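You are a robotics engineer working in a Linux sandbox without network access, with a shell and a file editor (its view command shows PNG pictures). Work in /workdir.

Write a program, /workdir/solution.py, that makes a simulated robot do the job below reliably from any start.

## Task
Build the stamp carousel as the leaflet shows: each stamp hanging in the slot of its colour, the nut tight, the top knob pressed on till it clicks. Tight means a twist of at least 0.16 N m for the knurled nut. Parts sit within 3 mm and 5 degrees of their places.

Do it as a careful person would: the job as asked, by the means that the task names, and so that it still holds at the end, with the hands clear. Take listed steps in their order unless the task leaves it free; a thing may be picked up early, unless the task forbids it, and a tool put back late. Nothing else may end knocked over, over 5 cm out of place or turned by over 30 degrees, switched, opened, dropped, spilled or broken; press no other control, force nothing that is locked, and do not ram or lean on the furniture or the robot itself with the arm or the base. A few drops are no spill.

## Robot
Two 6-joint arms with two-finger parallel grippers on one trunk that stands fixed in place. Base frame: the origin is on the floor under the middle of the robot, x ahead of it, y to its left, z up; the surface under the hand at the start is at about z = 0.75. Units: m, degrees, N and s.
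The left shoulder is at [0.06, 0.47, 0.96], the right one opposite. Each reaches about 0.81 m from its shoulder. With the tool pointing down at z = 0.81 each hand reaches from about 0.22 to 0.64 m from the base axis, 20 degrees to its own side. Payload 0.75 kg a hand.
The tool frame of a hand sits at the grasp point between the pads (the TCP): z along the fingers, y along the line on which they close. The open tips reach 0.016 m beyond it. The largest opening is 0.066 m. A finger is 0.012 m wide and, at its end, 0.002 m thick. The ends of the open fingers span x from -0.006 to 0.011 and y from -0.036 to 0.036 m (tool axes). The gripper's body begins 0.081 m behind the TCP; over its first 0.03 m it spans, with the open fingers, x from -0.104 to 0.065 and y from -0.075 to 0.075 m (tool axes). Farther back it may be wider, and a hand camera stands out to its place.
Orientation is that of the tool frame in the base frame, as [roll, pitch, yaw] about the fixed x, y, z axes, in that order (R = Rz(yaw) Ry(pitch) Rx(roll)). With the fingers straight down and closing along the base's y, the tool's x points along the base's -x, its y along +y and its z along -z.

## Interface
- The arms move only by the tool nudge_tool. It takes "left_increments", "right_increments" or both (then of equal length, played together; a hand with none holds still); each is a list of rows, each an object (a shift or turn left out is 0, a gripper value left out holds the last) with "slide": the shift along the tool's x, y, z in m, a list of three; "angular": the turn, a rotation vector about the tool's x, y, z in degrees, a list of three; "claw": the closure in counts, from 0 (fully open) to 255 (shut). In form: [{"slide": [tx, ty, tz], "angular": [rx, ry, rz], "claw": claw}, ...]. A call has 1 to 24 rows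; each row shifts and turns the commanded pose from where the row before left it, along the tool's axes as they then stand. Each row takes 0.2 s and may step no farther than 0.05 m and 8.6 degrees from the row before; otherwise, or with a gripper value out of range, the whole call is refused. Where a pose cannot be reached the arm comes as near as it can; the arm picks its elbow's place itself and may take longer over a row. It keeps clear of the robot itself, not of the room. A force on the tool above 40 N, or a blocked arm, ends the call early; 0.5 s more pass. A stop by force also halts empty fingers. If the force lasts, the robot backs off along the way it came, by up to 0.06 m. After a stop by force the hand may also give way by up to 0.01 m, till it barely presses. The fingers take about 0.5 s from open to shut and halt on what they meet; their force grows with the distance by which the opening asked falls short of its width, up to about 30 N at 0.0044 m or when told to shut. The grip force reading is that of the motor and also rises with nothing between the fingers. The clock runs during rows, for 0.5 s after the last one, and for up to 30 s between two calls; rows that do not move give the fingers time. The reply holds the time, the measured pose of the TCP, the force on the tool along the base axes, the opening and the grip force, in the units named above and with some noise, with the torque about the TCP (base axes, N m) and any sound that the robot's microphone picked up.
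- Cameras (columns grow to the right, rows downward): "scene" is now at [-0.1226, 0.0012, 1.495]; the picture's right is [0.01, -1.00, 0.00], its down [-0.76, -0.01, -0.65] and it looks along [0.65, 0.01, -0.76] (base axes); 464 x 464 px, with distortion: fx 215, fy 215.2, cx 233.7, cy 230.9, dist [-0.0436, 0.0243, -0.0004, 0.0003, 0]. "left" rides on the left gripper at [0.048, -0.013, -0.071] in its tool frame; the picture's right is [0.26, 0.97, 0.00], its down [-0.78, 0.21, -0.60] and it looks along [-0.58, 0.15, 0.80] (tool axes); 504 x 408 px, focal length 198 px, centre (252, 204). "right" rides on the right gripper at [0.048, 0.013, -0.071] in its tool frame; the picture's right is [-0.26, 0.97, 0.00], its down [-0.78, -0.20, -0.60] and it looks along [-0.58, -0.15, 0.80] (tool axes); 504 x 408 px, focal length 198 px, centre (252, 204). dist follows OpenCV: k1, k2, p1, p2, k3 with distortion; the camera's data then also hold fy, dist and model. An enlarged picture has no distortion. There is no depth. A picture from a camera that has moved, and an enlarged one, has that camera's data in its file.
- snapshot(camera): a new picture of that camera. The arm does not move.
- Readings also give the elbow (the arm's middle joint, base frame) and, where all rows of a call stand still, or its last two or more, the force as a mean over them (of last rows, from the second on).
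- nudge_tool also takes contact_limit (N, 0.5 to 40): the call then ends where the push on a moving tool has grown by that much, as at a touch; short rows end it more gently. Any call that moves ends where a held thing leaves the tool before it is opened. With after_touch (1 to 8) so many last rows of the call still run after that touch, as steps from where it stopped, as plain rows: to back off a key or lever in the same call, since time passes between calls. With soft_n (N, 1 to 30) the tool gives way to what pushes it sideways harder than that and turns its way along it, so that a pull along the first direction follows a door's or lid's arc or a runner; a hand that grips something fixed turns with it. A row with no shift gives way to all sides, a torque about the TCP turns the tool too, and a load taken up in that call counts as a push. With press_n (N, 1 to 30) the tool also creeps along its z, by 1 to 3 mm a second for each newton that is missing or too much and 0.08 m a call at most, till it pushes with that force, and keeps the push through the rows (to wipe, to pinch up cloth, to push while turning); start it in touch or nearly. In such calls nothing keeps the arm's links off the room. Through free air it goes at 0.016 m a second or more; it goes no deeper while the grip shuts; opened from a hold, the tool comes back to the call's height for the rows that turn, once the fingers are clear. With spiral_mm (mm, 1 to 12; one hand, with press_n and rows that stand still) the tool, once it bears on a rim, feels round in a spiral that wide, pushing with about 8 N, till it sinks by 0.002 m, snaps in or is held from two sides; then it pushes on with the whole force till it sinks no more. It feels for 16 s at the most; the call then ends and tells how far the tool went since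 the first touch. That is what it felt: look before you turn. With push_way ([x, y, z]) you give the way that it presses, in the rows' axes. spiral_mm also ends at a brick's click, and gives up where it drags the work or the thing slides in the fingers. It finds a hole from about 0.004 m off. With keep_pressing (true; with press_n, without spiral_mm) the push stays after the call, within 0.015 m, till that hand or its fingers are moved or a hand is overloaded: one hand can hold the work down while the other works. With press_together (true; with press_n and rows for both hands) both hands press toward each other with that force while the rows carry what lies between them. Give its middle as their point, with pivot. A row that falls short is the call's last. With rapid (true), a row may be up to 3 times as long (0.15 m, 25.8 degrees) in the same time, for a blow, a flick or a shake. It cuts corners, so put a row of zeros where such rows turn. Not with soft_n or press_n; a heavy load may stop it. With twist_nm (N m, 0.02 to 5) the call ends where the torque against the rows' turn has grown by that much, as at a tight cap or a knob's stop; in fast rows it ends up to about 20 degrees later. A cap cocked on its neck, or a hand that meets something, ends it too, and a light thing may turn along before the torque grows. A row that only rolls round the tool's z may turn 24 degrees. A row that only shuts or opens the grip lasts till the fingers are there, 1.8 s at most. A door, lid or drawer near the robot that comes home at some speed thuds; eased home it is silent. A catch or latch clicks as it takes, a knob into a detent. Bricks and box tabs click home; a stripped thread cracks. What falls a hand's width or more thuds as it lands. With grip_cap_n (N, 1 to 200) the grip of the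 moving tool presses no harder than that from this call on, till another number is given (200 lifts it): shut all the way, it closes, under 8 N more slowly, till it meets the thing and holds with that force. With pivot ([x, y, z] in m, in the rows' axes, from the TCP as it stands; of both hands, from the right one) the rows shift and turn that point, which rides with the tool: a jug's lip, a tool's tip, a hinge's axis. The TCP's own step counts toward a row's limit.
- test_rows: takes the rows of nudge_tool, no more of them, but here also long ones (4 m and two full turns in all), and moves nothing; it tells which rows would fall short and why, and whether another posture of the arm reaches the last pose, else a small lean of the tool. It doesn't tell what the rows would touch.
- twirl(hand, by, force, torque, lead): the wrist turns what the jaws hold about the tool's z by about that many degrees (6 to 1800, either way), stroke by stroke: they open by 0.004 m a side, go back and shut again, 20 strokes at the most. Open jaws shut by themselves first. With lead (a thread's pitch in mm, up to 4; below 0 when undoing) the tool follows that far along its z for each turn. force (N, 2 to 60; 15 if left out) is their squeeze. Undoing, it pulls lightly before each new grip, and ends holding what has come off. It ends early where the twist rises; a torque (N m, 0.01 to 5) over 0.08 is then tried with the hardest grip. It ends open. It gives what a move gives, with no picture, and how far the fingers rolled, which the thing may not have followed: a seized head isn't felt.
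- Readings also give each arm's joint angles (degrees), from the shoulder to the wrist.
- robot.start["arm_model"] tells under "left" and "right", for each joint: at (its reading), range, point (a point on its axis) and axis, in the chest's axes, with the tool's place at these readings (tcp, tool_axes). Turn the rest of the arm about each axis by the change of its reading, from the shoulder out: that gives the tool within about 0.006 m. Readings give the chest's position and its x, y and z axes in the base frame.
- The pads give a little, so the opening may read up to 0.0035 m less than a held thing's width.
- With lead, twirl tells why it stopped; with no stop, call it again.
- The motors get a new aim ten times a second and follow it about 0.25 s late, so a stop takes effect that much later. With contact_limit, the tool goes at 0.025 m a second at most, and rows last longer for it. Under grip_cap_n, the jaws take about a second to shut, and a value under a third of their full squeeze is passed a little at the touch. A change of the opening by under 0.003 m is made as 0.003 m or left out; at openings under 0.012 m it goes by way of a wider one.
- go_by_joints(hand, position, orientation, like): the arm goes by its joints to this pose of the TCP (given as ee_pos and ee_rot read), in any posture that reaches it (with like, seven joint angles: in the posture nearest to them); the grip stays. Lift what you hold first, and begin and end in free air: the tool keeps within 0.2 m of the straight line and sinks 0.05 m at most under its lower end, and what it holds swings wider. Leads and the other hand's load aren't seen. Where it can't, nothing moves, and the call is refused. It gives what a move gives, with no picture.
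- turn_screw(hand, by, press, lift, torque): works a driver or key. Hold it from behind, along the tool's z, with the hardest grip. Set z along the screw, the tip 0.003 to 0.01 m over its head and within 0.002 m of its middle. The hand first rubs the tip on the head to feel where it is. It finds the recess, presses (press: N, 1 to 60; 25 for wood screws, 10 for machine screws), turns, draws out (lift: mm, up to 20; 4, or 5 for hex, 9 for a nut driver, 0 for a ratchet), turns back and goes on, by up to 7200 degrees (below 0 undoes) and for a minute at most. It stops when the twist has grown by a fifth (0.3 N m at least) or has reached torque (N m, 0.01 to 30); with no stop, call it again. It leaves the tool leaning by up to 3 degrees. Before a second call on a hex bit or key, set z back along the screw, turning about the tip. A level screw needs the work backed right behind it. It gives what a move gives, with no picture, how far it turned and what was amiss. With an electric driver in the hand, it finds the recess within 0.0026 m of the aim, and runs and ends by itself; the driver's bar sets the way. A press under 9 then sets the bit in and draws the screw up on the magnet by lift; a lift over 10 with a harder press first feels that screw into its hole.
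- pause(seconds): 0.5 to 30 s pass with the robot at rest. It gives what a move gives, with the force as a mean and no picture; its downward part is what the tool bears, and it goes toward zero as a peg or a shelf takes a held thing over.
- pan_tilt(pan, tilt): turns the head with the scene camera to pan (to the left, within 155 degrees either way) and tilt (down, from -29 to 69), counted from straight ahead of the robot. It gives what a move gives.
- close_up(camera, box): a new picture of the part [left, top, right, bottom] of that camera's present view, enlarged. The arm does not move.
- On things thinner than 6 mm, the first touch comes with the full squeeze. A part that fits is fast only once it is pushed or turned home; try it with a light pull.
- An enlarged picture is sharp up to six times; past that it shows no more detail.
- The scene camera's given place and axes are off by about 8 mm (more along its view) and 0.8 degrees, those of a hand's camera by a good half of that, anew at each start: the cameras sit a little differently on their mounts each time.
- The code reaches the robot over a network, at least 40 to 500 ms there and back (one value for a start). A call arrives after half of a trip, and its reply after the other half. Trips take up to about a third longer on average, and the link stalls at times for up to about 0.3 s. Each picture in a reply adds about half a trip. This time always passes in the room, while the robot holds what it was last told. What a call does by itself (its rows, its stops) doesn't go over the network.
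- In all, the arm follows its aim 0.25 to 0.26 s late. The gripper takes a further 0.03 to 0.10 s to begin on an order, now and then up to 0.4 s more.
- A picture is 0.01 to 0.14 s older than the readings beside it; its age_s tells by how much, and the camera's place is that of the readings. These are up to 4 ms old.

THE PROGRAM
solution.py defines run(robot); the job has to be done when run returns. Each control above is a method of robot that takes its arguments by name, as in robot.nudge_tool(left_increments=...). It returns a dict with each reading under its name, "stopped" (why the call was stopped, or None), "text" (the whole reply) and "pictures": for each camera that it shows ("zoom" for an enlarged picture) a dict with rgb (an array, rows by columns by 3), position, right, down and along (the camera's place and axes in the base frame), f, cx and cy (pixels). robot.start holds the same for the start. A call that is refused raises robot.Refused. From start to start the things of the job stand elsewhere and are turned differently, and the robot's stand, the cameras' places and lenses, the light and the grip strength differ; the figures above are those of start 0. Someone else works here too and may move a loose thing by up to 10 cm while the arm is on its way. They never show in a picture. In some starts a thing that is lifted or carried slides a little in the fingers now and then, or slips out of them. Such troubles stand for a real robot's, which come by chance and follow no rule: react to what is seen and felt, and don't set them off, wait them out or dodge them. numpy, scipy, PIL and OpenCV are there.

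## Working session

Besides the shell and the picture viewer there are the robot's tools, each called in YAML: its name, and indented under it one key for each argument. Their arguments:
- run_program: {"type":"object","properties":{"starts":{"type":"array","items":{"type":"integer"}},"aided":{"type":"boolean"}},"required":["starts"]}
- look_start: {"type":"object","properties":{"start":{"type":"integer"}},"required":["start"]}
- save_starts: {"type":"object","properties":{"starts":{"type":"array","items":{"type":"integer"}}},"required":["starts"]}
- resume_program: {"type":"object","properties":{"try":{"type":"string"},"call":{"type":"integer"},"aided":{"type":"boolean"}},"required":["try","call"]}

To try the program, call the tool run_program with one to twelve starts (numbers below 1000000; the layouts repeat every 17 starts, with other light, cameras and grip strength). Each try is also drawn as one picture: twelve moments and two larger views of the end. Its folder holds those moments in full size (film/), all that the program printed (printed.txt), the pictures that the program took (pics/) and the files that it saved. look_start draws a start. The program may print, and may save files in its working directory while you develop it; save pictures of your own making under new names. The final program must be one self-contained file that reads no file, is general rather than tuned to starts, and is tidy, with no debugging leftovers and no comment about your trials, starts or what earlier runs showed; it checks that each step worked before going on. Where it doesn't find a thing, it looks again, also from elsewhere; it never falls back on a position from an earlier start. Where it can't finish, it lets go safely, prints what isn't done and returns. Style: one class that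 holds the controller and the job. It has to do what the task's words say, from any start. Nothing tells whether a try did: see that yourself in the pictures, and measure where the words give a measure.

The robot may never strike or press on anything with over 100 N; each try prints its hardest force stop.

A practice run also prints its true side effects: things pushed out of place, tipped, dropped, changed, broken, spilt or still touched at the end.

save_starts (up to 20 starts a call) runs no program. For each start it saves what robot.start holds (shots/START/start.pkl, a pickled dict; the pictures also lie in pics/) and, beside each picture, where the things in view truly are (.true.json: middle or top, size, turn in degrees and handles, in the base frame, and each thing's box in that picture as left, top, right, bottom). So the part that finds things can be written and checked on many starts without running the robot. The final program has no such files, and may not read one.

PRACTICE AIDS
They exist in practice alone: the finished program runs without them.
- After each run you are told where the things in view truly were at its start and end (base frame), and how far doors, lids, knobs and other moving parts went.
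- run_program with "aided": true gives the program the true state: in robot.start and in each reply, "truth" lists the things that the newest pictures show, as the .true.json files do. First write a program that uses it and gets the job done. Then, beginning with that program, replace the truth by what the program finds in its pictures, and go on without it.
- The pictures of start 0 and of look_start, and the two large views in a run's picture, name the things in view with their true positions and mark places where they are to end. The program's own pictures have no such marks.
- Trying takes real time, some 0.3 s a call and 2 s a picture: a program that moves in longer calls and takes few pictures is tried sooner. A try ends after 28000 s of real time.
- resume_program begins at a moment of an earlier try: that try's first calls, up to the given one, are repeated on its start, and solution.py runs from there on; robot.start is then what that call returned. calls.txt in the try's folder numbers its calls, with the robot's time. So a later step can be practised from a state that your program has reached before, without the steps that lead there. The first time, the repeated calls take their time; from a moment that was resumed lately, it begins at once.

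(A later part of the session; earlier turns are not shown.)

```bash
cd /workdir; cat dev/src/30_vision.py dev/src/40_calib.py
```

```text
    # ------------------------------------------------------------------ pictures

    def make_view(self, eye, picture):
        view = Record(eye=eye, rgb=picture["rgb"], maps={}, f=picture["f"],
                      things=[Record(**vars(thing)) for thing in self.things.values()],
                      centre=np.array([picture["cx"], picture["cy"]]),
                      given=(np.array(picture["position"]),
                             self.frame([picture[key] for key in ("right", "down", "along")])))
        if eye is not self.head:
            rotation = view.given[1] @ eye.mount[1].T
            view.q = self.joints_at(eye, view.given[0] - rotation @ eye.mount[0], rotation, eye.q)
            view.width = eye.width
        self.place_camera(view)
        return view

    def place_camera(self, view):
        eye = view.eye
        if eye is self.head:
            view.tool, mount = (np.zeros(3), np.eye(3)), view.given
        else:
            view.tool, mount = self.tool(eye, view.q), eye.mount
        view.position = view.tool[0] + view.tool[1] @ (mount[0] + eye.errors[-6:-3])
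        view.rotation = view.tool[1] @ self.spin(eye.errors[-3:]) @ mount[1]

    @staticmethod
    def project(view, points):
        local = (points - view.position) @ view.rotation
        return view.centre + view.f * local[..., :2] / np.maximum(local[..., 2:], 1e-3)

    def look(self, eye, point=None, size=None):
        """A new picture; with a point, enlarged so that it shows size metres around it."""
        if point is None:
            return self.make_view(eye, self.robot.snapshot(camera=eye.name)["pictures"][eye.name])
        whole = eye.lens
        if eye is not self.head:
            whole.q = eye.q
        self.place_camera(whole)
        extent = np.array(whole.rgb.shape[1::-1])
        corners = self.project(whole, point + size * np.vstack([np.eye(3), -np.eye(3)]))
        part = np.clip(np.max(np.ptp(corners, axis=0) / extent), 1 / 6, 1)
        middle = (corners.min(axis=0) + corners.max(axis=0)) / 2
        corner = np.clip(middle - part * extent / 2, 0, (1 - part) * extent)
        box = [int(round(value)) for value in np.r_[corner, corner + part * extent]]
        return self.make_view(eye, self.robot.close_up(camera=eye.name, box=box)["pictures"]["zoom"])

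    @staticmethod
    def layer(view, level):
        """The smoothed picture at 1 / 2**level of its size, and the size of its grain."""
        if ("layer", level) not in view.maps:
            image = view.rgb.astype(np.float32)
            if level:
                image = cv2.resize(image, None, fx=0.5 ** level, fy=0.5 ** level, interpolation=cv2.INTER_AREA)
            image = cv2.GaussianBlur(image, (0, 0), 0.7)
            grain = np.median(np.linalg.norm(image[::3, 2::3] - image[::3, :-2:3], axis=2)) / 2
            view.maps["layer", level] = image, 1.5 * grain + 0.5
        return view.maps["layer", level]

    def grain_map(self, view, level):
        """Strength and doubled direction of the picture's edges, as one complex number a pixel."""
        if ("edges", level) not in view.maps:
            image, grain = self.layer(view, level)
            slope = (cv2.Sobel(image, cv2.CV_32F, 1, 0) + 1j * cv2.Sobel(image, cv2.CV_32F, 0, 1)) / 8
            edges = (slope ** 2).sum(axis=2) / ((np.abs(slope) ** 2).sum(axis=2) + grain ** 2)
            edges[[0, -1]] = edges[:, [0, -1]] = 0
            view.maps["edges", level] = edges.astype(np.complex64)
        return view.maps["edges", level]

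    def colour_at(self, view, points, percentile=50):
        """The colour at these points, or None if too few of them are in sight."""
        seen = self.in_sight(view, points)
        if seen.sum() < 10:
            return None
        column, row = self.project(view, points[seen]).astype(int).T
        return np.percentile(view.rgb[row, column], percentile, axis=0) + 1

    @staticmethod
    def tint(colours):
        return (colours + 6) / (colours + 6).sum(axis=-1, keepdims=True)

    def paint(self, thing, count=24):
        """Points on the part of a thing's top that shows its colour."""
        radius, height = np.array(self.PAINT[thing.kind]) * MM
        angle = np.arange(count) * 2 * np.pi / count
        return thing.position + np.c_[radius * np.cos(angle), radius * np.sin(angle), [height] * count] @ thing.rotation.T

    # ------------------------------------------------------------------ outlines

    @staticmethod
    def circle(radius, height, spacing=1.2 * MM, centre=(0, 0), span=(0, 2 * np.pi)):
        count = int(np.clip(radius * (span[1] - span[0]) / spacing, 6, 90))
        angle = span[0] + (np.arange(count) + 0.5) * (span[1] - span[0]) / count
        cos, sin, zero = np.cos(angle), np.sin(angle), np.zeros(count)
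        return (np.c_[centre[0] + radius * cos, centre[1] + radius * sin, zero + height],
                np.c_[-sin, cos, zero])

    def make_shape(self, kind):
        solids, rings = (np.array(part, float) * MM for part in self.PARTS[kind])
        bulk = solids = solids.reshape(-1, 4)
        curves = [self.circle(*ring) for ring in rings]
        if kind in self.DISCS:
            disc, top = self.DISCS[kind], self.PLATE * MM
            rim, seat, slot = disc.rim * MM, disc.seat * MM, self.SLOT * MM
            along = np.linspace(seat + MM, rim - 4 * MM, 4)
            petal = [self.circle(rim, top, 5 * MM, span=(9 * MM / rim, np.pi / 3 - 9 * MM / rim)),
                     self.circle(disc.dot * MM, top, 2.5 * MM, (disc.ring * MM, 0)),
                     self.circle(slot, top, 2.5 * MM, (seat, 0), (np.pi / 2, 1.5 * np.pi))]
            petal += [(np.c_[along, [side] * 4, [top] * 4], np.tile([1.0, 0, 0], (4, 1))) for side in (-slot, slot)]
            bulk = np.vstack([solids, [rim, 0, top, 0]])
            for k in range(6):
                turn = self.spin(UP * k * np.pi / 3).T
                curves += [(points @ turn, tangents @ turn) for points, tangents in petal]
        return Record(solids=solids, bulk=bulk, curves=curves, radius=max([*bulk[:, 0], *(ring[0] for ring in rings)]),
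                      height=solids[:, 2].max(initial=0))

    @staticmethod
    def behind(points, eye, solids):
        """Which of the points one of these cylinders hides from the eye."""
        ray = eye - points
        rise = np.where(np.abs(ray[:, 2]) < 1e-9, 1e-9, ray[:, 2])
        nearest = -(points[:, :2] * ray[:, :2]).sum(axis=1) / np.maximum((ray[:, :2] ** 2).sum(axis=1), 1e-12)
        hidden = np.zeros(len(points), bool)
        for radius, bottom, top, fillet in solids:
            inset = 0.1 * MM + 0.32 * fillet
            enter, leave = np.sort([(bottom + inset - points[:, 2]) / rise, (top - inset - points[:, 2]) / rise], axis=0)
            enter, leave = np.maximum(enter, 0), np.minimum(leave, 1)
            closest = points[:, :2] + np.clip(nearest, enter, leave)[:, None] * ray[:, :2]
            hidden |= (enter < leave) & (np.linalg.norm(closest, axis=1) < radius - inset)
        return hidden

    def outline(self, shape, eye):
        """Points and tangents of the edges that an eye sees of a shape, all in the shape's axes."""
        curves = list(shape.curves)
        bearing, distance = np.arctan2(eye[1], eye[0]), np.hypot(eye[0], eye[1])
        for radius, bottom, top, fillet in shape.solids:
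            for height, facing in ((bottom + fillet, -1), (top - fillet, 1)):
                points, tangents = self.circle(radius - fillet, height, 1.5 * MM * (1 - fillet / radius))
                outward = self.cross(tangents, UP)
                normal = self.unit(self.cross(tangents, eye - points))
                normal *= np.sign((normal * (outward + facing * UP)).sum(axis=1))[:, None]
                rim = ((normal * outward).sum(axis=1) >= 0) & (normal[:, 2] * facing >= 0)
                normal[~rim] = self.unit(outward + facing * UP)[~rim]
                keep = rim | (facing > 0 and fillet < MM)
                curves.append(((points + fillet * normal)[keep], tangents[keep]))
            if distance > 1.2 * radius:
                count = int(np.clip((top - bottom - 2 * fillet) * distance / np.linalg.norm(eye) / (1.5 * MM), 1, 45))
                heights = np.linspace(bottom + fillet, top - fillet, count + 2)[1:-1]
                for side in bearing + np.array([-1, 1]) * np.arccos(radius / distance):
                    curves.append((np.c_[np.tile(radius * np.array([np.cos(side), np.sin(side)]), (count, 1)), heights],
                                   np.tile(UP, (count, 1))))
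        points, tangents = (np.vstack(part) for part in zip(*curves))
        seen = ~self.behind(points, eye, shape.solids)
        return points[seen], tangents[seen]

    def in_sight(self, view, points):
        """Which points lie in the picture and not behind the camera's own fingers."""
        pixels = self.project(view, points)
        seen = np.all((pixels > 3) & (pixels < np.array(view.rgb.shape[1::-1]) - 3), axis=1)
        seen &= (points - view.position) @ view.rotation[:, 2] > 0.02
        if view.eye is self.head:
            return seen
        eye = (view.position - view.tool[0]) @ view.tool[1]
        ends = (points - view.tool[0]) @ view.tool[1]
        for side in (-1, 1):
            normals = self.FINGER[:, :3] * [1, side, 1]
            bounds = self.FINGER[:, 3] * MM + self.FINGER[:, 1] * view.width / 2
            room, speed = bounds - normals @ eye, (ends - eye) @ normals.T
            reach = room / np.where(np.abs(speed) < 1e-9, 1e-9, speed)
            enter = np.where(speed < 0, reach, 0).max(axis=1)
            leave = np.where(speed >= 0, reach, 1).min(axis=1)
            seen &= enter >= np.minimum(leave, 1)
        return seen

    def visible(self, view, thing, points):
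        """Which points of the thing are in sight and behind no other part."""
        seen = self.in_sight(view, points)
        ray = self.middle(thing) - view.position
        for other in view.things:
            shape, lever = self.shapes[other.kind], self.middle(other) - view.position
            aside = np.linalg.norm(self.cross(lever, self.unit(ray)))
            reach = sum(np.hypot(each.radius, each.height / 2) for each in (shape, self.shapes[thing.kind]))
            if other.name != thing.name and other.place != "lost" and aside < reach:
                seen &= ~self.behind((points - other.position) @ other.rotation,
                                     (view.position - other.position) @ other.rotation, shape.bulk)
        return seen

    def middle(self, thing):
        return thing.position + thing.rotation[:, 2] * self.shapes[thing.kind].height / 2

    def contour(self, view, thing):
        """The thing's visible edge points, and the direction in which each is measured."""
        points, tangents = self.outline(self.shapes[thing.kind], (view.position - thing.position) @ thing.rotation)
        points = thing.position + points @ thing.rotation.T
        across = self.unit(self.cross(points - view.position, tangents @ thing.rotation.T))
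        return points, across

    def edges(self, view, thing, reach):
        """Finds the picture's edges within reach of the thing's outline.

        Returns how each moves with the thing's shift and turn, its offset, its strength and the pixel size.
        """
        points, across = self.contour(view, thing)
        seen = self.visible(view, thing, points)
        if seen.sum() < 8:
            return None
        points, across = points[seen], across[seen]
        normal = (across @ view.rotation)[:, :2]
        pixel = (points - view.position) @ view.rotation[:, 2] * np.linalg.norm(normal, axis=1) / view.f
        normal = self.unit(normal)
        size = np.median(pixel)
        reach = max(reach, 1.6 * size)
        level = int(np.clip(np.log2(reach / size / 3), 0, 3))
        image, grain = self.layer(view, level)
        steps = np.linspace(-1.2, 1.2, 25) * reach
        spots = (self.project(view, points)[:, None] + steps[:, None] * (normal / pixel[:, None])[:, None]) / 2 ** level
        profile = sum(cv2.remap(image, (spots - 0.5 + side * normal[:, None, ::-1] * [1, -1]).astype(np.float32), None,
                                cv2.INTER_CUBIC, borderMode=cv2.BORDER_REPLICATE) for side in (-1, 0, 1)) / 3
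        step = steps[1] - steps[0]
        slope = np.linalg.norm(profile[:, 2:] - profile[:, :-2], axis=2) * (pixel * 2 ** level / (2 * step))[:, None]
        before, peak, after = slope[:, :-2], slope[:, 1:-1], slope[:, 2:]
        merit = (peak >= before) * (peak > after) * peak / (peak + 3 * grain) * np.exp(-(steps[2:-2] / reach) ** 2)
        best = np.arange(len(points)), merit.argmax(axis=1)
        before, peak, after = before[best], peak[best], after[best]
        offset = steps[2:-2][best[1]] + step * np.clip((after - before) / (2 * (2 * peak - before - after) + 1e-9), -1, 1)
        strength = (merit[best] > 0) * peak ** 2 / (peak ** 2 + grain ** 2)
        return np.c_[across, self.cross(points - thing.position, across)], offset, strength, size

    def fit(self, views, thing, shift=(3, 3, 0.5), turn=(0, 0, 0), reaches=(2.0, 1.2, 0.7, 0.6), axes=np.eye(3)):
        """A copy of the thing, moved onto its edges. It may shift and turn by about so many mm and degrees."""
        found = Record(**vars(thing))
        both = np.kron(np.eye(2), axes)
        prior = both / (np.r_[np.array(shift) * MM, np.array(turn) * DEG] + 1e-6) ** 2 @ both.T
        for reach in np.array(reaches) * MM:
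            sightings = [self.edges(view, found, reach) for view in views]
            used = [view for view, edges in zip(views, sightings) if edges]
            sightings = [edges for edges in sightings if edges]
            if not sightings:
                found.quality = found.support = 0
                return found
            rows, offset, strength = (np.concatenate(part) for part in list(zip(*sightings))[:3])
            pixel = np.concatenate([np.full(len(edges[1]), edges[3]) for edges in sightings])
            moved = np.r_[found.position - thing.position, self.angle_of(found.rotation @ thing.rotation.T)]
            scale, step = np.maximum(0.35 * reach, 0.5 * pixel), np.zeros(6)
            for _ in range(4):
                weight = strength / (1 + ((offset - rows @ step) / scale) ** 2) ** 2 / (3 * scale) ** 2
                step = np.linalg.solve((rows.T * weight) @ rows + prior, rows.T @ (weight * offset) - prior @ moved)
            found.position, found.rotation = found.position + step[:3], self.spin(step[3:]) @ found.rotation
        found.support = len(offset)
        found.quality = np.mean([self.evidence(view, found, np.zeros((1, 3)), 0.7 * MM, True)[0] for view in used])
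        return found

    def evidence(self, view, thing, shifts, step, masked=False):
        """How well the thing's outline matches the picture at each of these shifts, from -1 to 1."""
        points, across = self.contour(view, thing)
        pick = np.flatnonzero(self.visible(view, thing, points)) if masked else np.arange(len(points))
        if len(pick) < 8:
            return np.zeros(len(shifts))
        pick = pick[np.linspace(0, len(pick) - 1, min(len(pick), 110)).astype(int)]
        normal = across[pick] @ view.rotation
        normal = normal[:, 0] - 1j * normal[:, 1]
        local = ((points[pick] - view.position) @ view.rotation).astype(np.float32)
        level = int(np.clip(np.log2(step * view.f / max(local[:, 2].mean(), 0.02)) + 0.2, 0, 3))
        edges = self.grain_map(view, level)
        moved = (shifts @ view.rotation).astype(np.float32)
        scale = np.float32(view.f / 2 ** level) / np.maximum(local[:, 2] + moved[:, 2:], np.float32(0.02))
        column, row = (np.clip((local[:, k] + moved[:, k:k + 1]) * scale + np.float32(view.centre[k] / 2 ** level),
                               0, edges.shape[1 - k] - 1).astype(np.int32) for k in (0, 1))
        pattern = ((normal / np.abs(normal)) ** 2 / len(pick)).astype(np.complex64)
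        return (edges.ravel()[row * edges.shape[1] + column] @ pattern).real

    @staticmethod
    def grid(radius, step):
        line = np.arange(-round(radius / step), round(radius / step) + 1) * step
        return np.stack([*np.meshgrid(line, line, indexing="ij"), np.zeros((len(line),) * 2)], axis=-1)

    @staticmethod
    def make_thing(kind, position, name=None, **more):
        return Record(kind=kind, name=name or kind, position=np.array(position, float), rotation=np.eye(3), quality=0, support=0,
                      place="desk", **more)

    def sweep(self, views, kind, low, high, base, count, step=1.5 * MM, taken=()):
        """The best places for a part of this kind in a rectangle of the desk, away from the taken things."""
        shape = self.shapes[kind]
        distance = min(np.linalg.norm(view.position - np.r_[(low + high) / 2, base]) for view in views)
        patch = self.grid(min(0.09 * distance, np.max(high - low) / 2), step)
        pitch = len(patch) * step
        centres = [np.arange(low[k] + pitch / 2, high[k] + pitch / 2, pitch) for k in (0, 1)]
        scores = np.zeros((len(centres[0]), len(centres[1]), *patch.shape[:2]), np.float32)
        for i, j in np.ndindex(*scores.shape[:2]):
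            thing = self.make_thing(kind, [centres[0][i], centres[1][j], base])
            spots = thing.position + patch.reshape(-1, 3) + UP * shape.height / 2
            total, seen = np.zeros(len(spots)), np.zeros(len(spots))
            for view in views:
                inside = self.in_sight(view, spots)
                if inside.any():
                    total[inside] += np.maximum(self.evidence(view, thing, patch.reshape(-1, 3)[inside], step), 0) ** 3
                    seen += inside
            scores[i, j] = np.cbrt(total / np.maximum(seen, 1)).reshape(patch.shape[:2])
        scores = scores.transpose(0, 2, 1, 3).reshape(len(centres[0]) * len(patch), -1)
        origin = np.array([centres[0][0], centres[1][0], base]) + patch[0, 0]
        for other in taken:
            i, j = (self.middle(other) - origin)[:2] / step
            cv2.circle(scores, (int(j), int(i)), int((self.shapes[other.kind].radius + shape.radius / 2) / step), 0, -1)
        places = []
        for _ in range(count):
            i, j = np.unravel_index(scores.argmax(), scores.shape)
            places.append(self.make_thing(kind, origin + [i * step, j * step, 0]))
            places[-1].score = scores[i, j]
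            cv2.circle(scores, (int(j), int(i)), int(min(shape.radius, 20 * MM) / step), 0, -1)
        return places

    def search(self, views, thing, radius, step=1.0 * MM, yaws=(0,)):
        """A copy of the thing at its best match within radius, turned by one of the yaws."""
        shifts = self.grid(radius, step).reshape(-1, 3)
        best = Record(score=-1)
        for yaw in yaws:
            trial = Record(**vars(thing))
            trial.rotation = self.spin(UP * yaw) @ thing.rotation
            scores = np.mean([self.evidence(view, trial, shifts, step, radius < 12 * MM) for view in views], axis=0)
            trial.position, trial.score = thing.position + shifts[scores.argmax()], scores.max()
            best = max(best, trial, key=lambda found: found.score)
        return best

    # ------------------------------------------------------------------ calibration

    def make_marks(self, views):
        """Landmarks: the top of each stamp and each dot of the discs, with the tint that these views show."""
        marks = []
        for thing in self.things.values():
            if thing.kind == "stamp":
                marks.append(self.make_thing("cap", thing.position + UP * self.shapes["stamp"].height, thing.name,
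                                             level=self.TRAY + 51 * MM, play=2.5 * MM))
            elif thing.kind in self.DISCS:
                marks += [self.make_thing("dot", self.slot_point(thing, slot, self.DISCS[thing.kind].ring), thing.name,
                                          level=self.TRAY + self.PLATE * MM, play=0.1 * MM) for slot in range(6)]
        for mark in marks:
            mark.view = self.seeing(views, mark)[0]
            mark.tint = self.tint(self.colour_at(mark.view, self.paint(mark)))
        return marks

    def sighting(self, view, mark, position, doubt):
        local = (position - view.position) @ view.rotation
        return Record(view=view, mark=mark, ray=self.unit(local), doubt=np.hypot(doubt, 0.2 * local[2] / view.f))

    def match_marks(self, view, marks, radius):
        """Where the view shows the marks: all shift alike within radius, each by its outline and its tint."""
        step, slack = 1.5 * MM, 7
        shifts = self.grid(radius, step)
        flat, image, maps = shifts.reshape(-1, 3), self.layer(view, 0)[0], []
        for mark in marks:
            pixels = self.project(view, self.paint(mark, 6) + flat[:, None]).astype(np.float32)
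            tints = self.tint(cv2.remap(image, pixels, None, cv2.INTER_NEAREST).mean(axis=1))
            alike = np.exp(-(np.linalg.norm(tints - mark.tint, axis=1) / 0.13) ** 2)
            maps.append((np.maximum(self.evidence(view, mark, flat, step), 0) * alike).reshape(shifts.shape[:2]))
        disc = cv2.getStructuringElement(cv2.MORPH_ELLIPSE, (2 * slack + 1,) * 2)
        total = sum(cv2.dilate(scores.astype(np.float32), disc) ** 2 for scores in maps)
        near = np.linalg.norm(shifts - flat[cv2.GaussianBlur(total, (0, 0), 3).argmax()], axis=2) <= (slack + 3) * step
        return [(mark, mark.position + shifts[near][scores[near].argmax()])
                for mark, scores in zip(marks, maps) if scores[near].max() > 0.3]

    def sight_marks(self, view, marks, radius=0):
        """The directions in which a view sees the marks, looked for within radius."""
        seen = [mark for mark, inside in zip(marks, self.in_sight(view, np.array([m.position for m in marks])))
                if inside and self.unit(view.position - mark.position)[2] > 0.25]
        guesses = self.match_marks(view, seen, radius) if radius and seen else [(mark, mark.position) for mark in seen]
        sightings = []
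        for mark, position in guesses:
            found = self.fit([view], self.make_thing(mark.kind, position, mark.name), (3, 3, 3),
                             reaches=(1.8, 1.0, 0.7) if radius else (1.0, 0.7))
            if found.quality > 0.5 and found.support > 0.75 * len(self.contour(view, found)[0]):
                sightings.append(self.sighting(view, mark, found.position, 0.15 * MM))
        return sightings

    def camera_motion(self, view):
        """How the camera shifts and turns with each of its eye's errors."""
        motion = np.kron(np.eye(2), view.tool[1])
        if view.eye is self.head:
            return motion
        arm = view.eye
        joints = self.jacobian(view.position, *self.chain(arm, view.q + self.bend(arm, view.q))[2:])
        return np.hstack([joints, (joints * self.load(arm, view.q))[:, [1, 2, 4]], motion])

    def adjust(self, sightings, marks, tolerances=(8, 4, 2, 1.5, 1.5)):
        """Finds the errors of the arms and cameras, and the marks' places, that explain the sightings."""
        eyes = self.arms + [self.head]
        columns, size = {}, 0
        for item, count in [(eye, len(eye.errors)) for eye in eyes] + [(mark, 3) for mark in marks]:
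            columns[id(item)], size = slice(size, size + count), size + count
        views = list({id(sighting.view): sighting.view for sighting in sightings}.values())
        spread = np.concatenate([eye.spread for eye in eyes] + [[1, 1, mark.play] for mark in marks])
        for tolerance in tolerances:
            motions = {id(view): self.camera_motion(view) for view in views}
            rows, misses = np.zeros((len(sightings), 3, size)), np.zeros((len(sightings), 3))
            for row, miss, sighting in zip(rows, misses, sightings):
                view, mark = sighting.view, sighting.mark
                ray, lever = view.rotation @ sighting.ray, mark.position - view.position
                across = (np.eye(3) - np.outer(ray, ray)) / sighting.doubt
                motion = motions[id(view)]
                miss[:] = across @ lever
                row[:, columns[id(mark)]] = across
                row[:, columns[id(view.eye)]] = -across @ (motion[:3] + self.cross(motion[3:].T, lever).T)
                sighting.miss = np.linalg.norm(miss) * sighting.doubt
            prior = np.concatenate([eye.errors for eye in eyes] + [[0, 0, m.position[2] - m.level] for m in marks])
            rows, step = rows.reshape(-1, size), np.zeros(size)
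            for stage in (4, 2, 1):
                left = np.linalg.norm(misses + (rows @ step).reshape(-1, 3), axis=1)
                weighted = rows.T * np.repeat(1 / (1 + (left / (stage * tolerance)) ** 2), 3)
                step = -np.linalg.solve(weighted @ rows + np.diag(spread ** -2), weighted @ misses.ravel() + prior / spread ** 2)
            for eye in eyes:
                eye.errors += step[columns[id(eye)]]
            for mark in marks:
                mark.position = mark.position + step[columns[id(mark)]]
            for view in views:
                self.place_camera(view)
```

```bash
cd /workdir; cat dev/src/50_survey.py dev/src/60_handle.py
```

```text
    # ------------------------------------------------------------------ finding the parts

    def overview(self, rows=(-0.45, -0.18, 0.09, 0.36, 0.6)):
        """Enlarged pictures of the desk from the scene camera, with the hands out of the way."""
        for arm in self.arms:
            self.park(arm)
        return [self.look(self.head, np.array([0.43, y, self.DESK + 0.03]), 0.17) for y in rows]

    def seeing(self, views, thing, count=8):
        """The sharpest of the views that have the thing's middle in sight."""
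        middle = self.middle(thing)
        return sorted((view for view in views if self.in_sight(view, middle[None])[0]),
                      key=lambda view: np.linalg.norm(middle - view.position) / view.f)[:count]

    def find_disc(self, views, kind, low, high):
        discs = []
        for place in self.sweep(views, kind + " rim", low, high, self.TRAY, 2):
            near = self.seeing(views, place)
            if near:
                disc = self.search(near, self.make_thing(kind, place.position), 3 * MM, yaws=np.arange(0, 60, 2) * DEG)
                discs.append(self.fit(near, disc, (3, 3, 1), (0, 0, 3)))
        return max(discs, key=lambda disc: disc.quality, default=None)

    def slot_point(self, disc, slot, radius):
        """The point on a disc's top that lies radius mm from its middle, on the line of this slot."""
        angle = slot * np.pi / 3
        return disc.position + disc.rotation @ np.array([radius * np.cos(angle), radius * np.sin(angle), self.PLATE]) * MM

    def viewpoint(self, arm, point, tilt=0, turn=0, distance=0.1, room=0.03):
        """A pose from which the hand's camera sees the point, clear of the parts and as close to the wish as can be."""
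        points, cylinders = self.carried(arm), self.obstacles()
        for ease in (1, 0.8, 0.6, 0.4, 0.2, 0):
            pose = self.within_reach(arm, self.pose(arm, point, self.bare(tilt * ease, distance), turn), 0)
            while self.clearance([pose], points, cylinders, self.RIM) < room:
                pose.point[2] += 0.01
                pose = self.within_reach(arm, pose, 0)
            if self.comfortable(arm, pose):
                break
        return pose

    def find_landmarks(self, views):
        """Finds the stamps, the discs and the foot in the scene camera's pictures."""
        low, high = np.array([0.18, -0.6]), np.array([0.7, 0.72])
        for number, stamp in enumerate(self.sweep(views, "stamp", low, high, self.TRAY - MM, 12)):
            stamp.name = f"stamp {number}"
            self.things[stamp.name] = self.fit(self.seeing(views, stamp), stamp, (3, 3, 1))
        for kind in self.DISCS:
            self.things[kind] = self.find_disc(views, kind, low, high)
        self.things["foot"] = self.sweep(views, "foot", low, high, self.DESK, 1)[0]

    def calibrate(self):
        """Shows each hand's camera the landmarks with the wrist turned and tilted in many ways."""
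        self.survey = self.overview()
        self.find_landmarks(self.survey)
        marks = self.make_marks(self.survey)
        sightings = [self.sighting(mark.view, mark, mark.position, MM) for mark in marks]
        tour = [(0, 0, 0.15), (15, 0, 0.11), (5, 35, 0.12), (0, 75, 0.12), (30, 35, 0.12), (38, 0, 0.12),
                (30, -35, 0.12), (0, -70, 0.12), (-12, 0, 0.12)]
        for arm in self.arms:
            spots = np.array(sorted((mark.position for mark in marks), key=lambda p: np.linalg.norm(p - arm.shoulder)))
            stops = [(spots[:12].mean(axis=0), *wish) for wish in tour]
            stops += [(spots[:2].mean(axis=0), 0, 0, 0.1), (spots[9:12].mean(axis=0), 30, 0, 0.09)]
            for number, (point, *wish) in enumerate(stops):
                self.travel(arm, self.viewpoint(arm, point, *wish, room=0.04), margin=0.03)
                self.survey.append(self.look(arm))
                sightings += self.sight_marks(self.survey[-1], marks, 0.04 if number else 0.08)
                self.adjust(sightings, marks, (8, 3))
                self.survey.append(self.look(arm, point, 0.1))
            self.park(arm)
        for _ in range(3):
            for view in self.survey:
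                self.place_camera(view)
            sightings = [found for view in self.survey for found in self.sight_marks(view, marks)]
            self.adjust(sightings, marks)
            self.level_marks(marks, sightings)
        self.name_parts(marks)

    def level_marks(self, marks, sightings):
        """Ties each well seen stamp to the surface that it stands on."""
        for mark in marks:
            if mark.kind == "cap" and sum(sighting.mark is mark for sighting in sightings) > 5:
                base = mark.position[2] - 52 * MM
                level = min((self.DESK, self.TRAY), key=lambda z: abs(z - base))
                if abs(level - base) < 1.8 * MM:
                    mark.level, mark.play = level + 52 * MM, 0.15 * MM

    def shade(self, views, thing):
        """The logarithm of a thing's colour against white, from the views with the least glare on it."""
        shades = []
        for view in views:
            colour = self.colour_at(view, self.paint(thing)[self.visible(view, thing, self.paint(thing))])
            if colour is not None and thing.kind == "stamp":
                label = np.vstack([self.circle(radius * MM, 52 * MM)[0] for radius in (2, 3, 4, 6)])
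                white = self.colour_at(view, thing.position + label @ thing.rotation.T, 85)
                shades += [np.log((colour + 5) / (white + 5))] if white is not None else []
            elif colour is not None:
                shades.append(np.log((colour + 5) / self.WHITE))
        return np.percentile(shades, 25, axis=0) if shades else np.full(3, np.nan)

    def unlike(self, shades, names):
        """How far shades are from the colours of these names; a change of brightness counts less than one of hue."""
        gap = shades - np.log(np.array([self.COLOURS[name] for name in names]) / 100)
        return np.nan_to_num(np.linalg.norm(gap - 0.5 * gap.mean(axis=-1, keepdims=True), axis=-1), nan=0.6)

    def name_slots(self, views, disc):
        """Turns the disc by whole slots, so that its first slot is that of its first colour."""
        model = self.DISCS[disc.kind]
        shades = np.array([self.shade(views, self.make_thing("dot", self.slot_point(disc, slot, model.ring), disc.name))
                           for slot in range(6)])
        seen, costs = ~np.isnan(shades[:, 0]), []
        for first in range(6):
            colours = np.roll(model.colours, first)[seen]
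            light = np.median(shades[seen] - np.log([self.COLOURS[colour] for colour in colours]) + np.log(100), axis=0)
            costs.append(np.minimum(self.unlike(shades[seen] - light, colours), 0.6).sum())
        disc.rotation = disc.rotation @ self.spin(UP * np.argmin(costs) * np.pi / 3)

    def name_parts(self, marks):
        """Gives the stamps and the slots their colours, and all landmarks their calibrated places."""
        caps, stamps = [mark for mark in marks if mark.kind == "cap"], []
        for cap in caps:
            stamps.append(self.things.pop(cap.name))
            stamps[-1].position = cap.position - UP * self.shapes["stamp"].height
        for view in self.survey:
            view.things = stamps
        colours = [colour for model in self.DISCS.values() for colour in model.colours]
        shades = np.array([self.shade(self.seeing(self.survey, stamp, 20), stamp) for stamp in stamps])
        for row, column in zip(*linear_sum_assignment(self.unlike(shades[:, None], colours) ** 2)):
            stamps[row].name = colours[column]
            self.things[colours[column]] = stamps[row]
        scene = [view for view in self.survey if view.eye is self.head]
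        for name in (*self.DISCS, "foot"):
            thing = self.things[name]
            thing.position[2] = self.TRAY if name in self.DISCS else self.DESK
            thing = self.search(self.seeing(scene, thing), thing, 0.04)
            views = self.seeing(self.survey, thing)
            self.things[name] = self.fit(views, thing, (2, 2, 0.2), (0, 0, 3 * (name in self.DISCS)))
            if name in self.DISCS:
                self.name_slots(views, self.things[name])

    def candidates(self, views, name, low, high):
        """Where in a rectangle of the desk the views show this part, the likeliest place first."""
        kind = name if name in self.PARTS else "stamp"
        others = [thing for thing in self.things.values() if thing.name != name and thing.place != "lost"]
        places = []
        for base in (self.TRAY, self.DESK):
            for place in self.sweep(views, kind, low, high, base, 4, 2 * MM, others):
                place.name = name
                near = self.seeing(views, place)
                place = self.fit(near, place, (2, 2, 0.3))
                place.merit = place.quality - 0.3 * self.unlike(self.shade(near, place), [name])[0]
                places.append(place)
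        return sorted(places, key=lambda place: -place.merit)

    def find_small_parts(self):
        """Looks for the sleeves, the washer, the nut and the knob around the stamps."""
        stamps = np.array([thing.position[:2] for thing in self.things.values() if thing.kind == "stamp"])
        views = [view for view in self.survey if view.eye is self.head]
        views += [view for view in self.survey if view.eye is self.right][::4]
        for name in ("long sleeve", "short sleeve", "washer", "nut", "knob"):
            best = self.candidates(views, name, stamps.min(axis=0) - [0.12, 0.24], stamps.max(axis=0) + 0.1)[0]
            if best.merit > 0.35:
                self.things[name] = best

    # ------------------------------------------------------------------ taking and setting down

    def grip(self, kind, tilt):
        """The hold in which a hand tilted by so many degrees takes an upright part."""
        depth, up = self.GRIPS[kind][1] * MM, self.bare(tilt).up
        pad = np.array([2.5 * MM, 0, 16 * MM - depth / 2])
        lowest = ((np.array([[-5, 0, 16], [9, 0, 16]]) * MM - pad) @ up).min()
        return Record(point=pad + up * (lowest + depth - self.shapes[kind].height), up=up)

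    def tilt_for(self, arm, kind, points):
        """The least tilt at which the arm can hold a part at all these points."""
        for tilt in range(60):
            if all(self.stretch(arm, self.pose(arm, point, self.grip(kind, tilt))) <= self.STRETCH for point in points):
                break
        return tilt

    def tilt_at(self, arm, kind, position):
        return self.tilt_for(arm, kind, [position + UP * 0.03])

    def grasp_room(self, arm, thing, tilt, turn=0):
        """How far the open hand stays from the other parts as it takes the thing."""
        pose = self.pose(arm, thing.position, self.grip(thing.kind, tilt), turn)
        points = self.hull(arm, self.GRIPS[thing.kind][0] * MM + self.PLAY)
        return min(self.clearance([pose, self.shifted(pose, UP * 0.04)], points, self.obstacles([thing.name])),
                   self.clearance([pose], points[points[:, 2] < -0.045], np.zeros((0, 4)), self.RIM))

    def close_look(self, eye, thing, spare=8 * MM):
        shape = self.shapes[thing.kind]
        return self.look(eye, self.middle(thing), max(shape.radius, shape.height / 2) + spare)

    def confirm(self, views, thing, radius=6 * MM, tilt=0.0):
        """The thing as the views show it close to where it is expected, or None."""
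        disc = thing.kind in self.DISCS
        guess = self.search(views, thing, radius, yaws=np.arange(-30, 30, 2) * DEG if disc else (0,))
        found = self.fit(views, guess, (3, 3, 1), (tilt, tilt, 3 * disc))
        return found if found.quality > 0.5 else None

    def pick(self, arm, name, tilt):
        """Looks at a part from above, takes it, lifts it and measures how it sits in the hand."""
        thing = self.things[name]
        width, depth = np.array(self.GRIPS[thing.kind]) * MM
        hold = self.grip(thing.kind, tilt)
        self.open_to(arm, width + self.PLAY)
        self.travel(arm, self.within_reach(arm, self.pose(arm, thing.position + UP * (depth + 0.03), hold)))
        found = self.confirm([self.close_look(arm, thing)], thing)
        if found is None:
            thing.place = "lost"
            raise RuntimeError(f"the {name} is not where it was")
        thing = self.things[name] = found
        pose = self.pose(arm, thing.position, hold)
        self.move(arm, self.shifted(pose, UP * (depth + 4 * MM)), tolerance=1.5 * MM)
        self.move(arm, pose, pace=5 * MM, tolerance=0.8 * MM)
        self.open_to(arm, 0)
        self.take(arm, thing)
        self.move(arm, self.shifted(self.present(arm, arm.held.point), UP * 0.02), pace=5 * MM)
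        self.measure_hold(arm)

    def take(self, arm, thing):
        """Notes that the fingers have shut on the thing."""
        position, rotation = self.tool(arm)
        thing.place = "hand"
        arm.held = Record(thing=thing, point=(thing.position - position) @ rotation * [1, 0, 1],
                          rotation=rotation.T @ thing.rotation, up=thing.rotation[:, 2] @ rotation)

    def measure_hold(self, arm):
        """Checks that the hand holds its part, and finds how the part sits in the fingers."""
        held, thing = arm.held, arm.held.thing
        if not -6 * MM < arm.width - self.GRIPS[thing.kind][0] * MM < 2.5 * MM:
            raise RuntimeError(f"the {thing.name} is not in the hand")
        view = self.close_look(arm, thing)
        position, rotation = view.tool
        level = rotation @ np.array([self.cross(np.eye(3)[1], held.up), [0, 1, 0], held.up]).T
        trials = []
        for drop in (0, 3, 6, 10):
            guess = Record(**vars(thing))
            guess.position = thing.position - UP * drop * MM
            trials.append(self.fit([view], self.search([view], guess, 3 * MM), (3, 2, 3),
                                   (1, 4, 3 * (thing.kind in self.DISCS)), (3, 2, 1.2, 0.7, 0.5, 0.5), level))
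            if trials[0].quality > 0.75:
                break
        found = max(trials, key=lambda trial: trial.quality)
        if found.quality < 0.35:
            raise RuntimeError(f"the {thing.name} does not sit right in the hand")
        thing.position, thing.rotation = found.position, found.rotation
        held.point, held.rotation = (found.position - position) @ rotation, rotation.T @ found.rotation
        held.up = held.rotation[:, 2]
        return found

    def release(self, arm, place, rise):
        """Stops pressing, opens the fingers and lifts the hand by rise."""
        thing = arm.held.thing
        here = self.present(arm, arm.held.point)
        self.follow(arm, [here], rest=1)
        self.open_to(arm, arm.width + self.PLAY)
        thing.place, arm.held = place, None
        self.move(arm, self.within_reach(arm, self.shifted(self.present(arm, here.local), UP * rise)), pace=0.01)

    def put_down(self, arm, spot):
        """Sets the held part down on the desk or the tray."""
        thing = arm.held.thing
        self.travel(arm, self.pose(arm, np.r_[spot, self.RIM + 0.01], arm.held))
        self.measure_hold(arm)
        self.move(arm, self.pose(arm, np.r_[spot, self.DESK - 1.5 * MM], arm.held), pace=4 * MM)
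        level = min((self.DESK, self.TRAY), key=lambda z: abs(z - thing.position[2]))
        self.release(arm, "desk", self.GRIPS[thing.kind][1] * MM + 0.015)
        thing.position[2] = level
        thing.rotation = self.upright(thing.rotation)

    def upright(self, rotation):
        return self.spin(UP * np.arctan2(rotation[1, 0], rotation[0, 0]))

    def free_spot(self, thing, taker, tilt):
        """A flat, empty spot near the foot where one hand can leave the thing and the other take it at this tilt."""
        foot, giver = self.things["foot"].position, min(self.arms, key=lambda arm: self.distance(arm, thing))
        for arm in self.arms:
            self.park(arm)
        centre, step = np.array([foot[0] - 0.05, min(foot[1] / 2, 0.04), self.DESK + 2 * MM]), 2 * MM
        view, spots = self.look(self.head, centre, 0.17), centre + self.grid(0.17, step)
        image = cv2.remap(view.rgb, self.project(view, spots).astype(np.float32), None, cv2.INTER_LINEAR)
        image = np.log(cv2.GaussianBlur(image.astype(np.float32), (0, 0), 1) + 10)
        rough = np.linalg.norm([cv2.Sobel(image, cv2.CV_32F, k, 1 - k) / 8 for k in (0, 1)], axis=(0, 3))
        size = 2 * int((self.shapes[thing.kind].radius + 0.012) / step) + 1
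        rough = cv2.dilate(rough, cv2.getStructuringElement(cv2.MORPH_ELLIPSE, (size, size)))
        spots, rough = spots[::5, ::5].reshape(-1, 3), rough[::5, ::5].ravel()
        farthest = np.max([np.hypot(*(spots - arm.shoulder)[:, :2].T) for arm in (giver, taker)], axis=0)
        cost = rough / 0.04 + np.maximum(farthest - 0.57, 0) / 0.05 + 100 * (spots[:, 0] < foot[0] - 0.16)
        best = None
        for index in np.argsort(cost)[:120]:
            trial = self.make_thing(thing.kind, spots[index], thing.name)
            tilts = (max(self.tilt_at(giver, thing.kind, place) for place in (thing.position, trial.position)),
                     max(self.tilt_at(taker, thing.kind, trial.position), tilt))
            room = min(self.grasp_room(arm, trial, each) for arm, each in zip((giver, taker), tilts))
            total = cost[index] + max(0.014 - room, 0) / MM
            if best is None or total < best[0]:
                best = total, spots[index, :2], tilts[0]
            if cost[index] > best[0] - 0.05:
                break
        return giver, best[1], best[2]

    @staticmethod
    def distance(arm, thing):
        return np.hypot(*(thing.position - arm.shoulder)[:2])

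    def fetch(self, arm, name, tilt):
        """Gets a part into this hand, at no less than this tilt, if need be by way of a spot on the desk."""
        thing = self.things[name]
        need = max(self.tilt_at(arm, thing.kind, thing.position), tilt)
        if need > max(tilt, self.EASY_TILT) or self.grasp_room(arm, thing, need) < 4 * MM:
            giver, spot, carry = self.free_spot(thing, arm, tilt)
            self.pick(giver, name, carry)
            self.put_down(giver, spot)
            need = max(self.tilt_at(arm, thing.kind, self.things[name].position), tilt)
        self.pick(arm, name, need)
```

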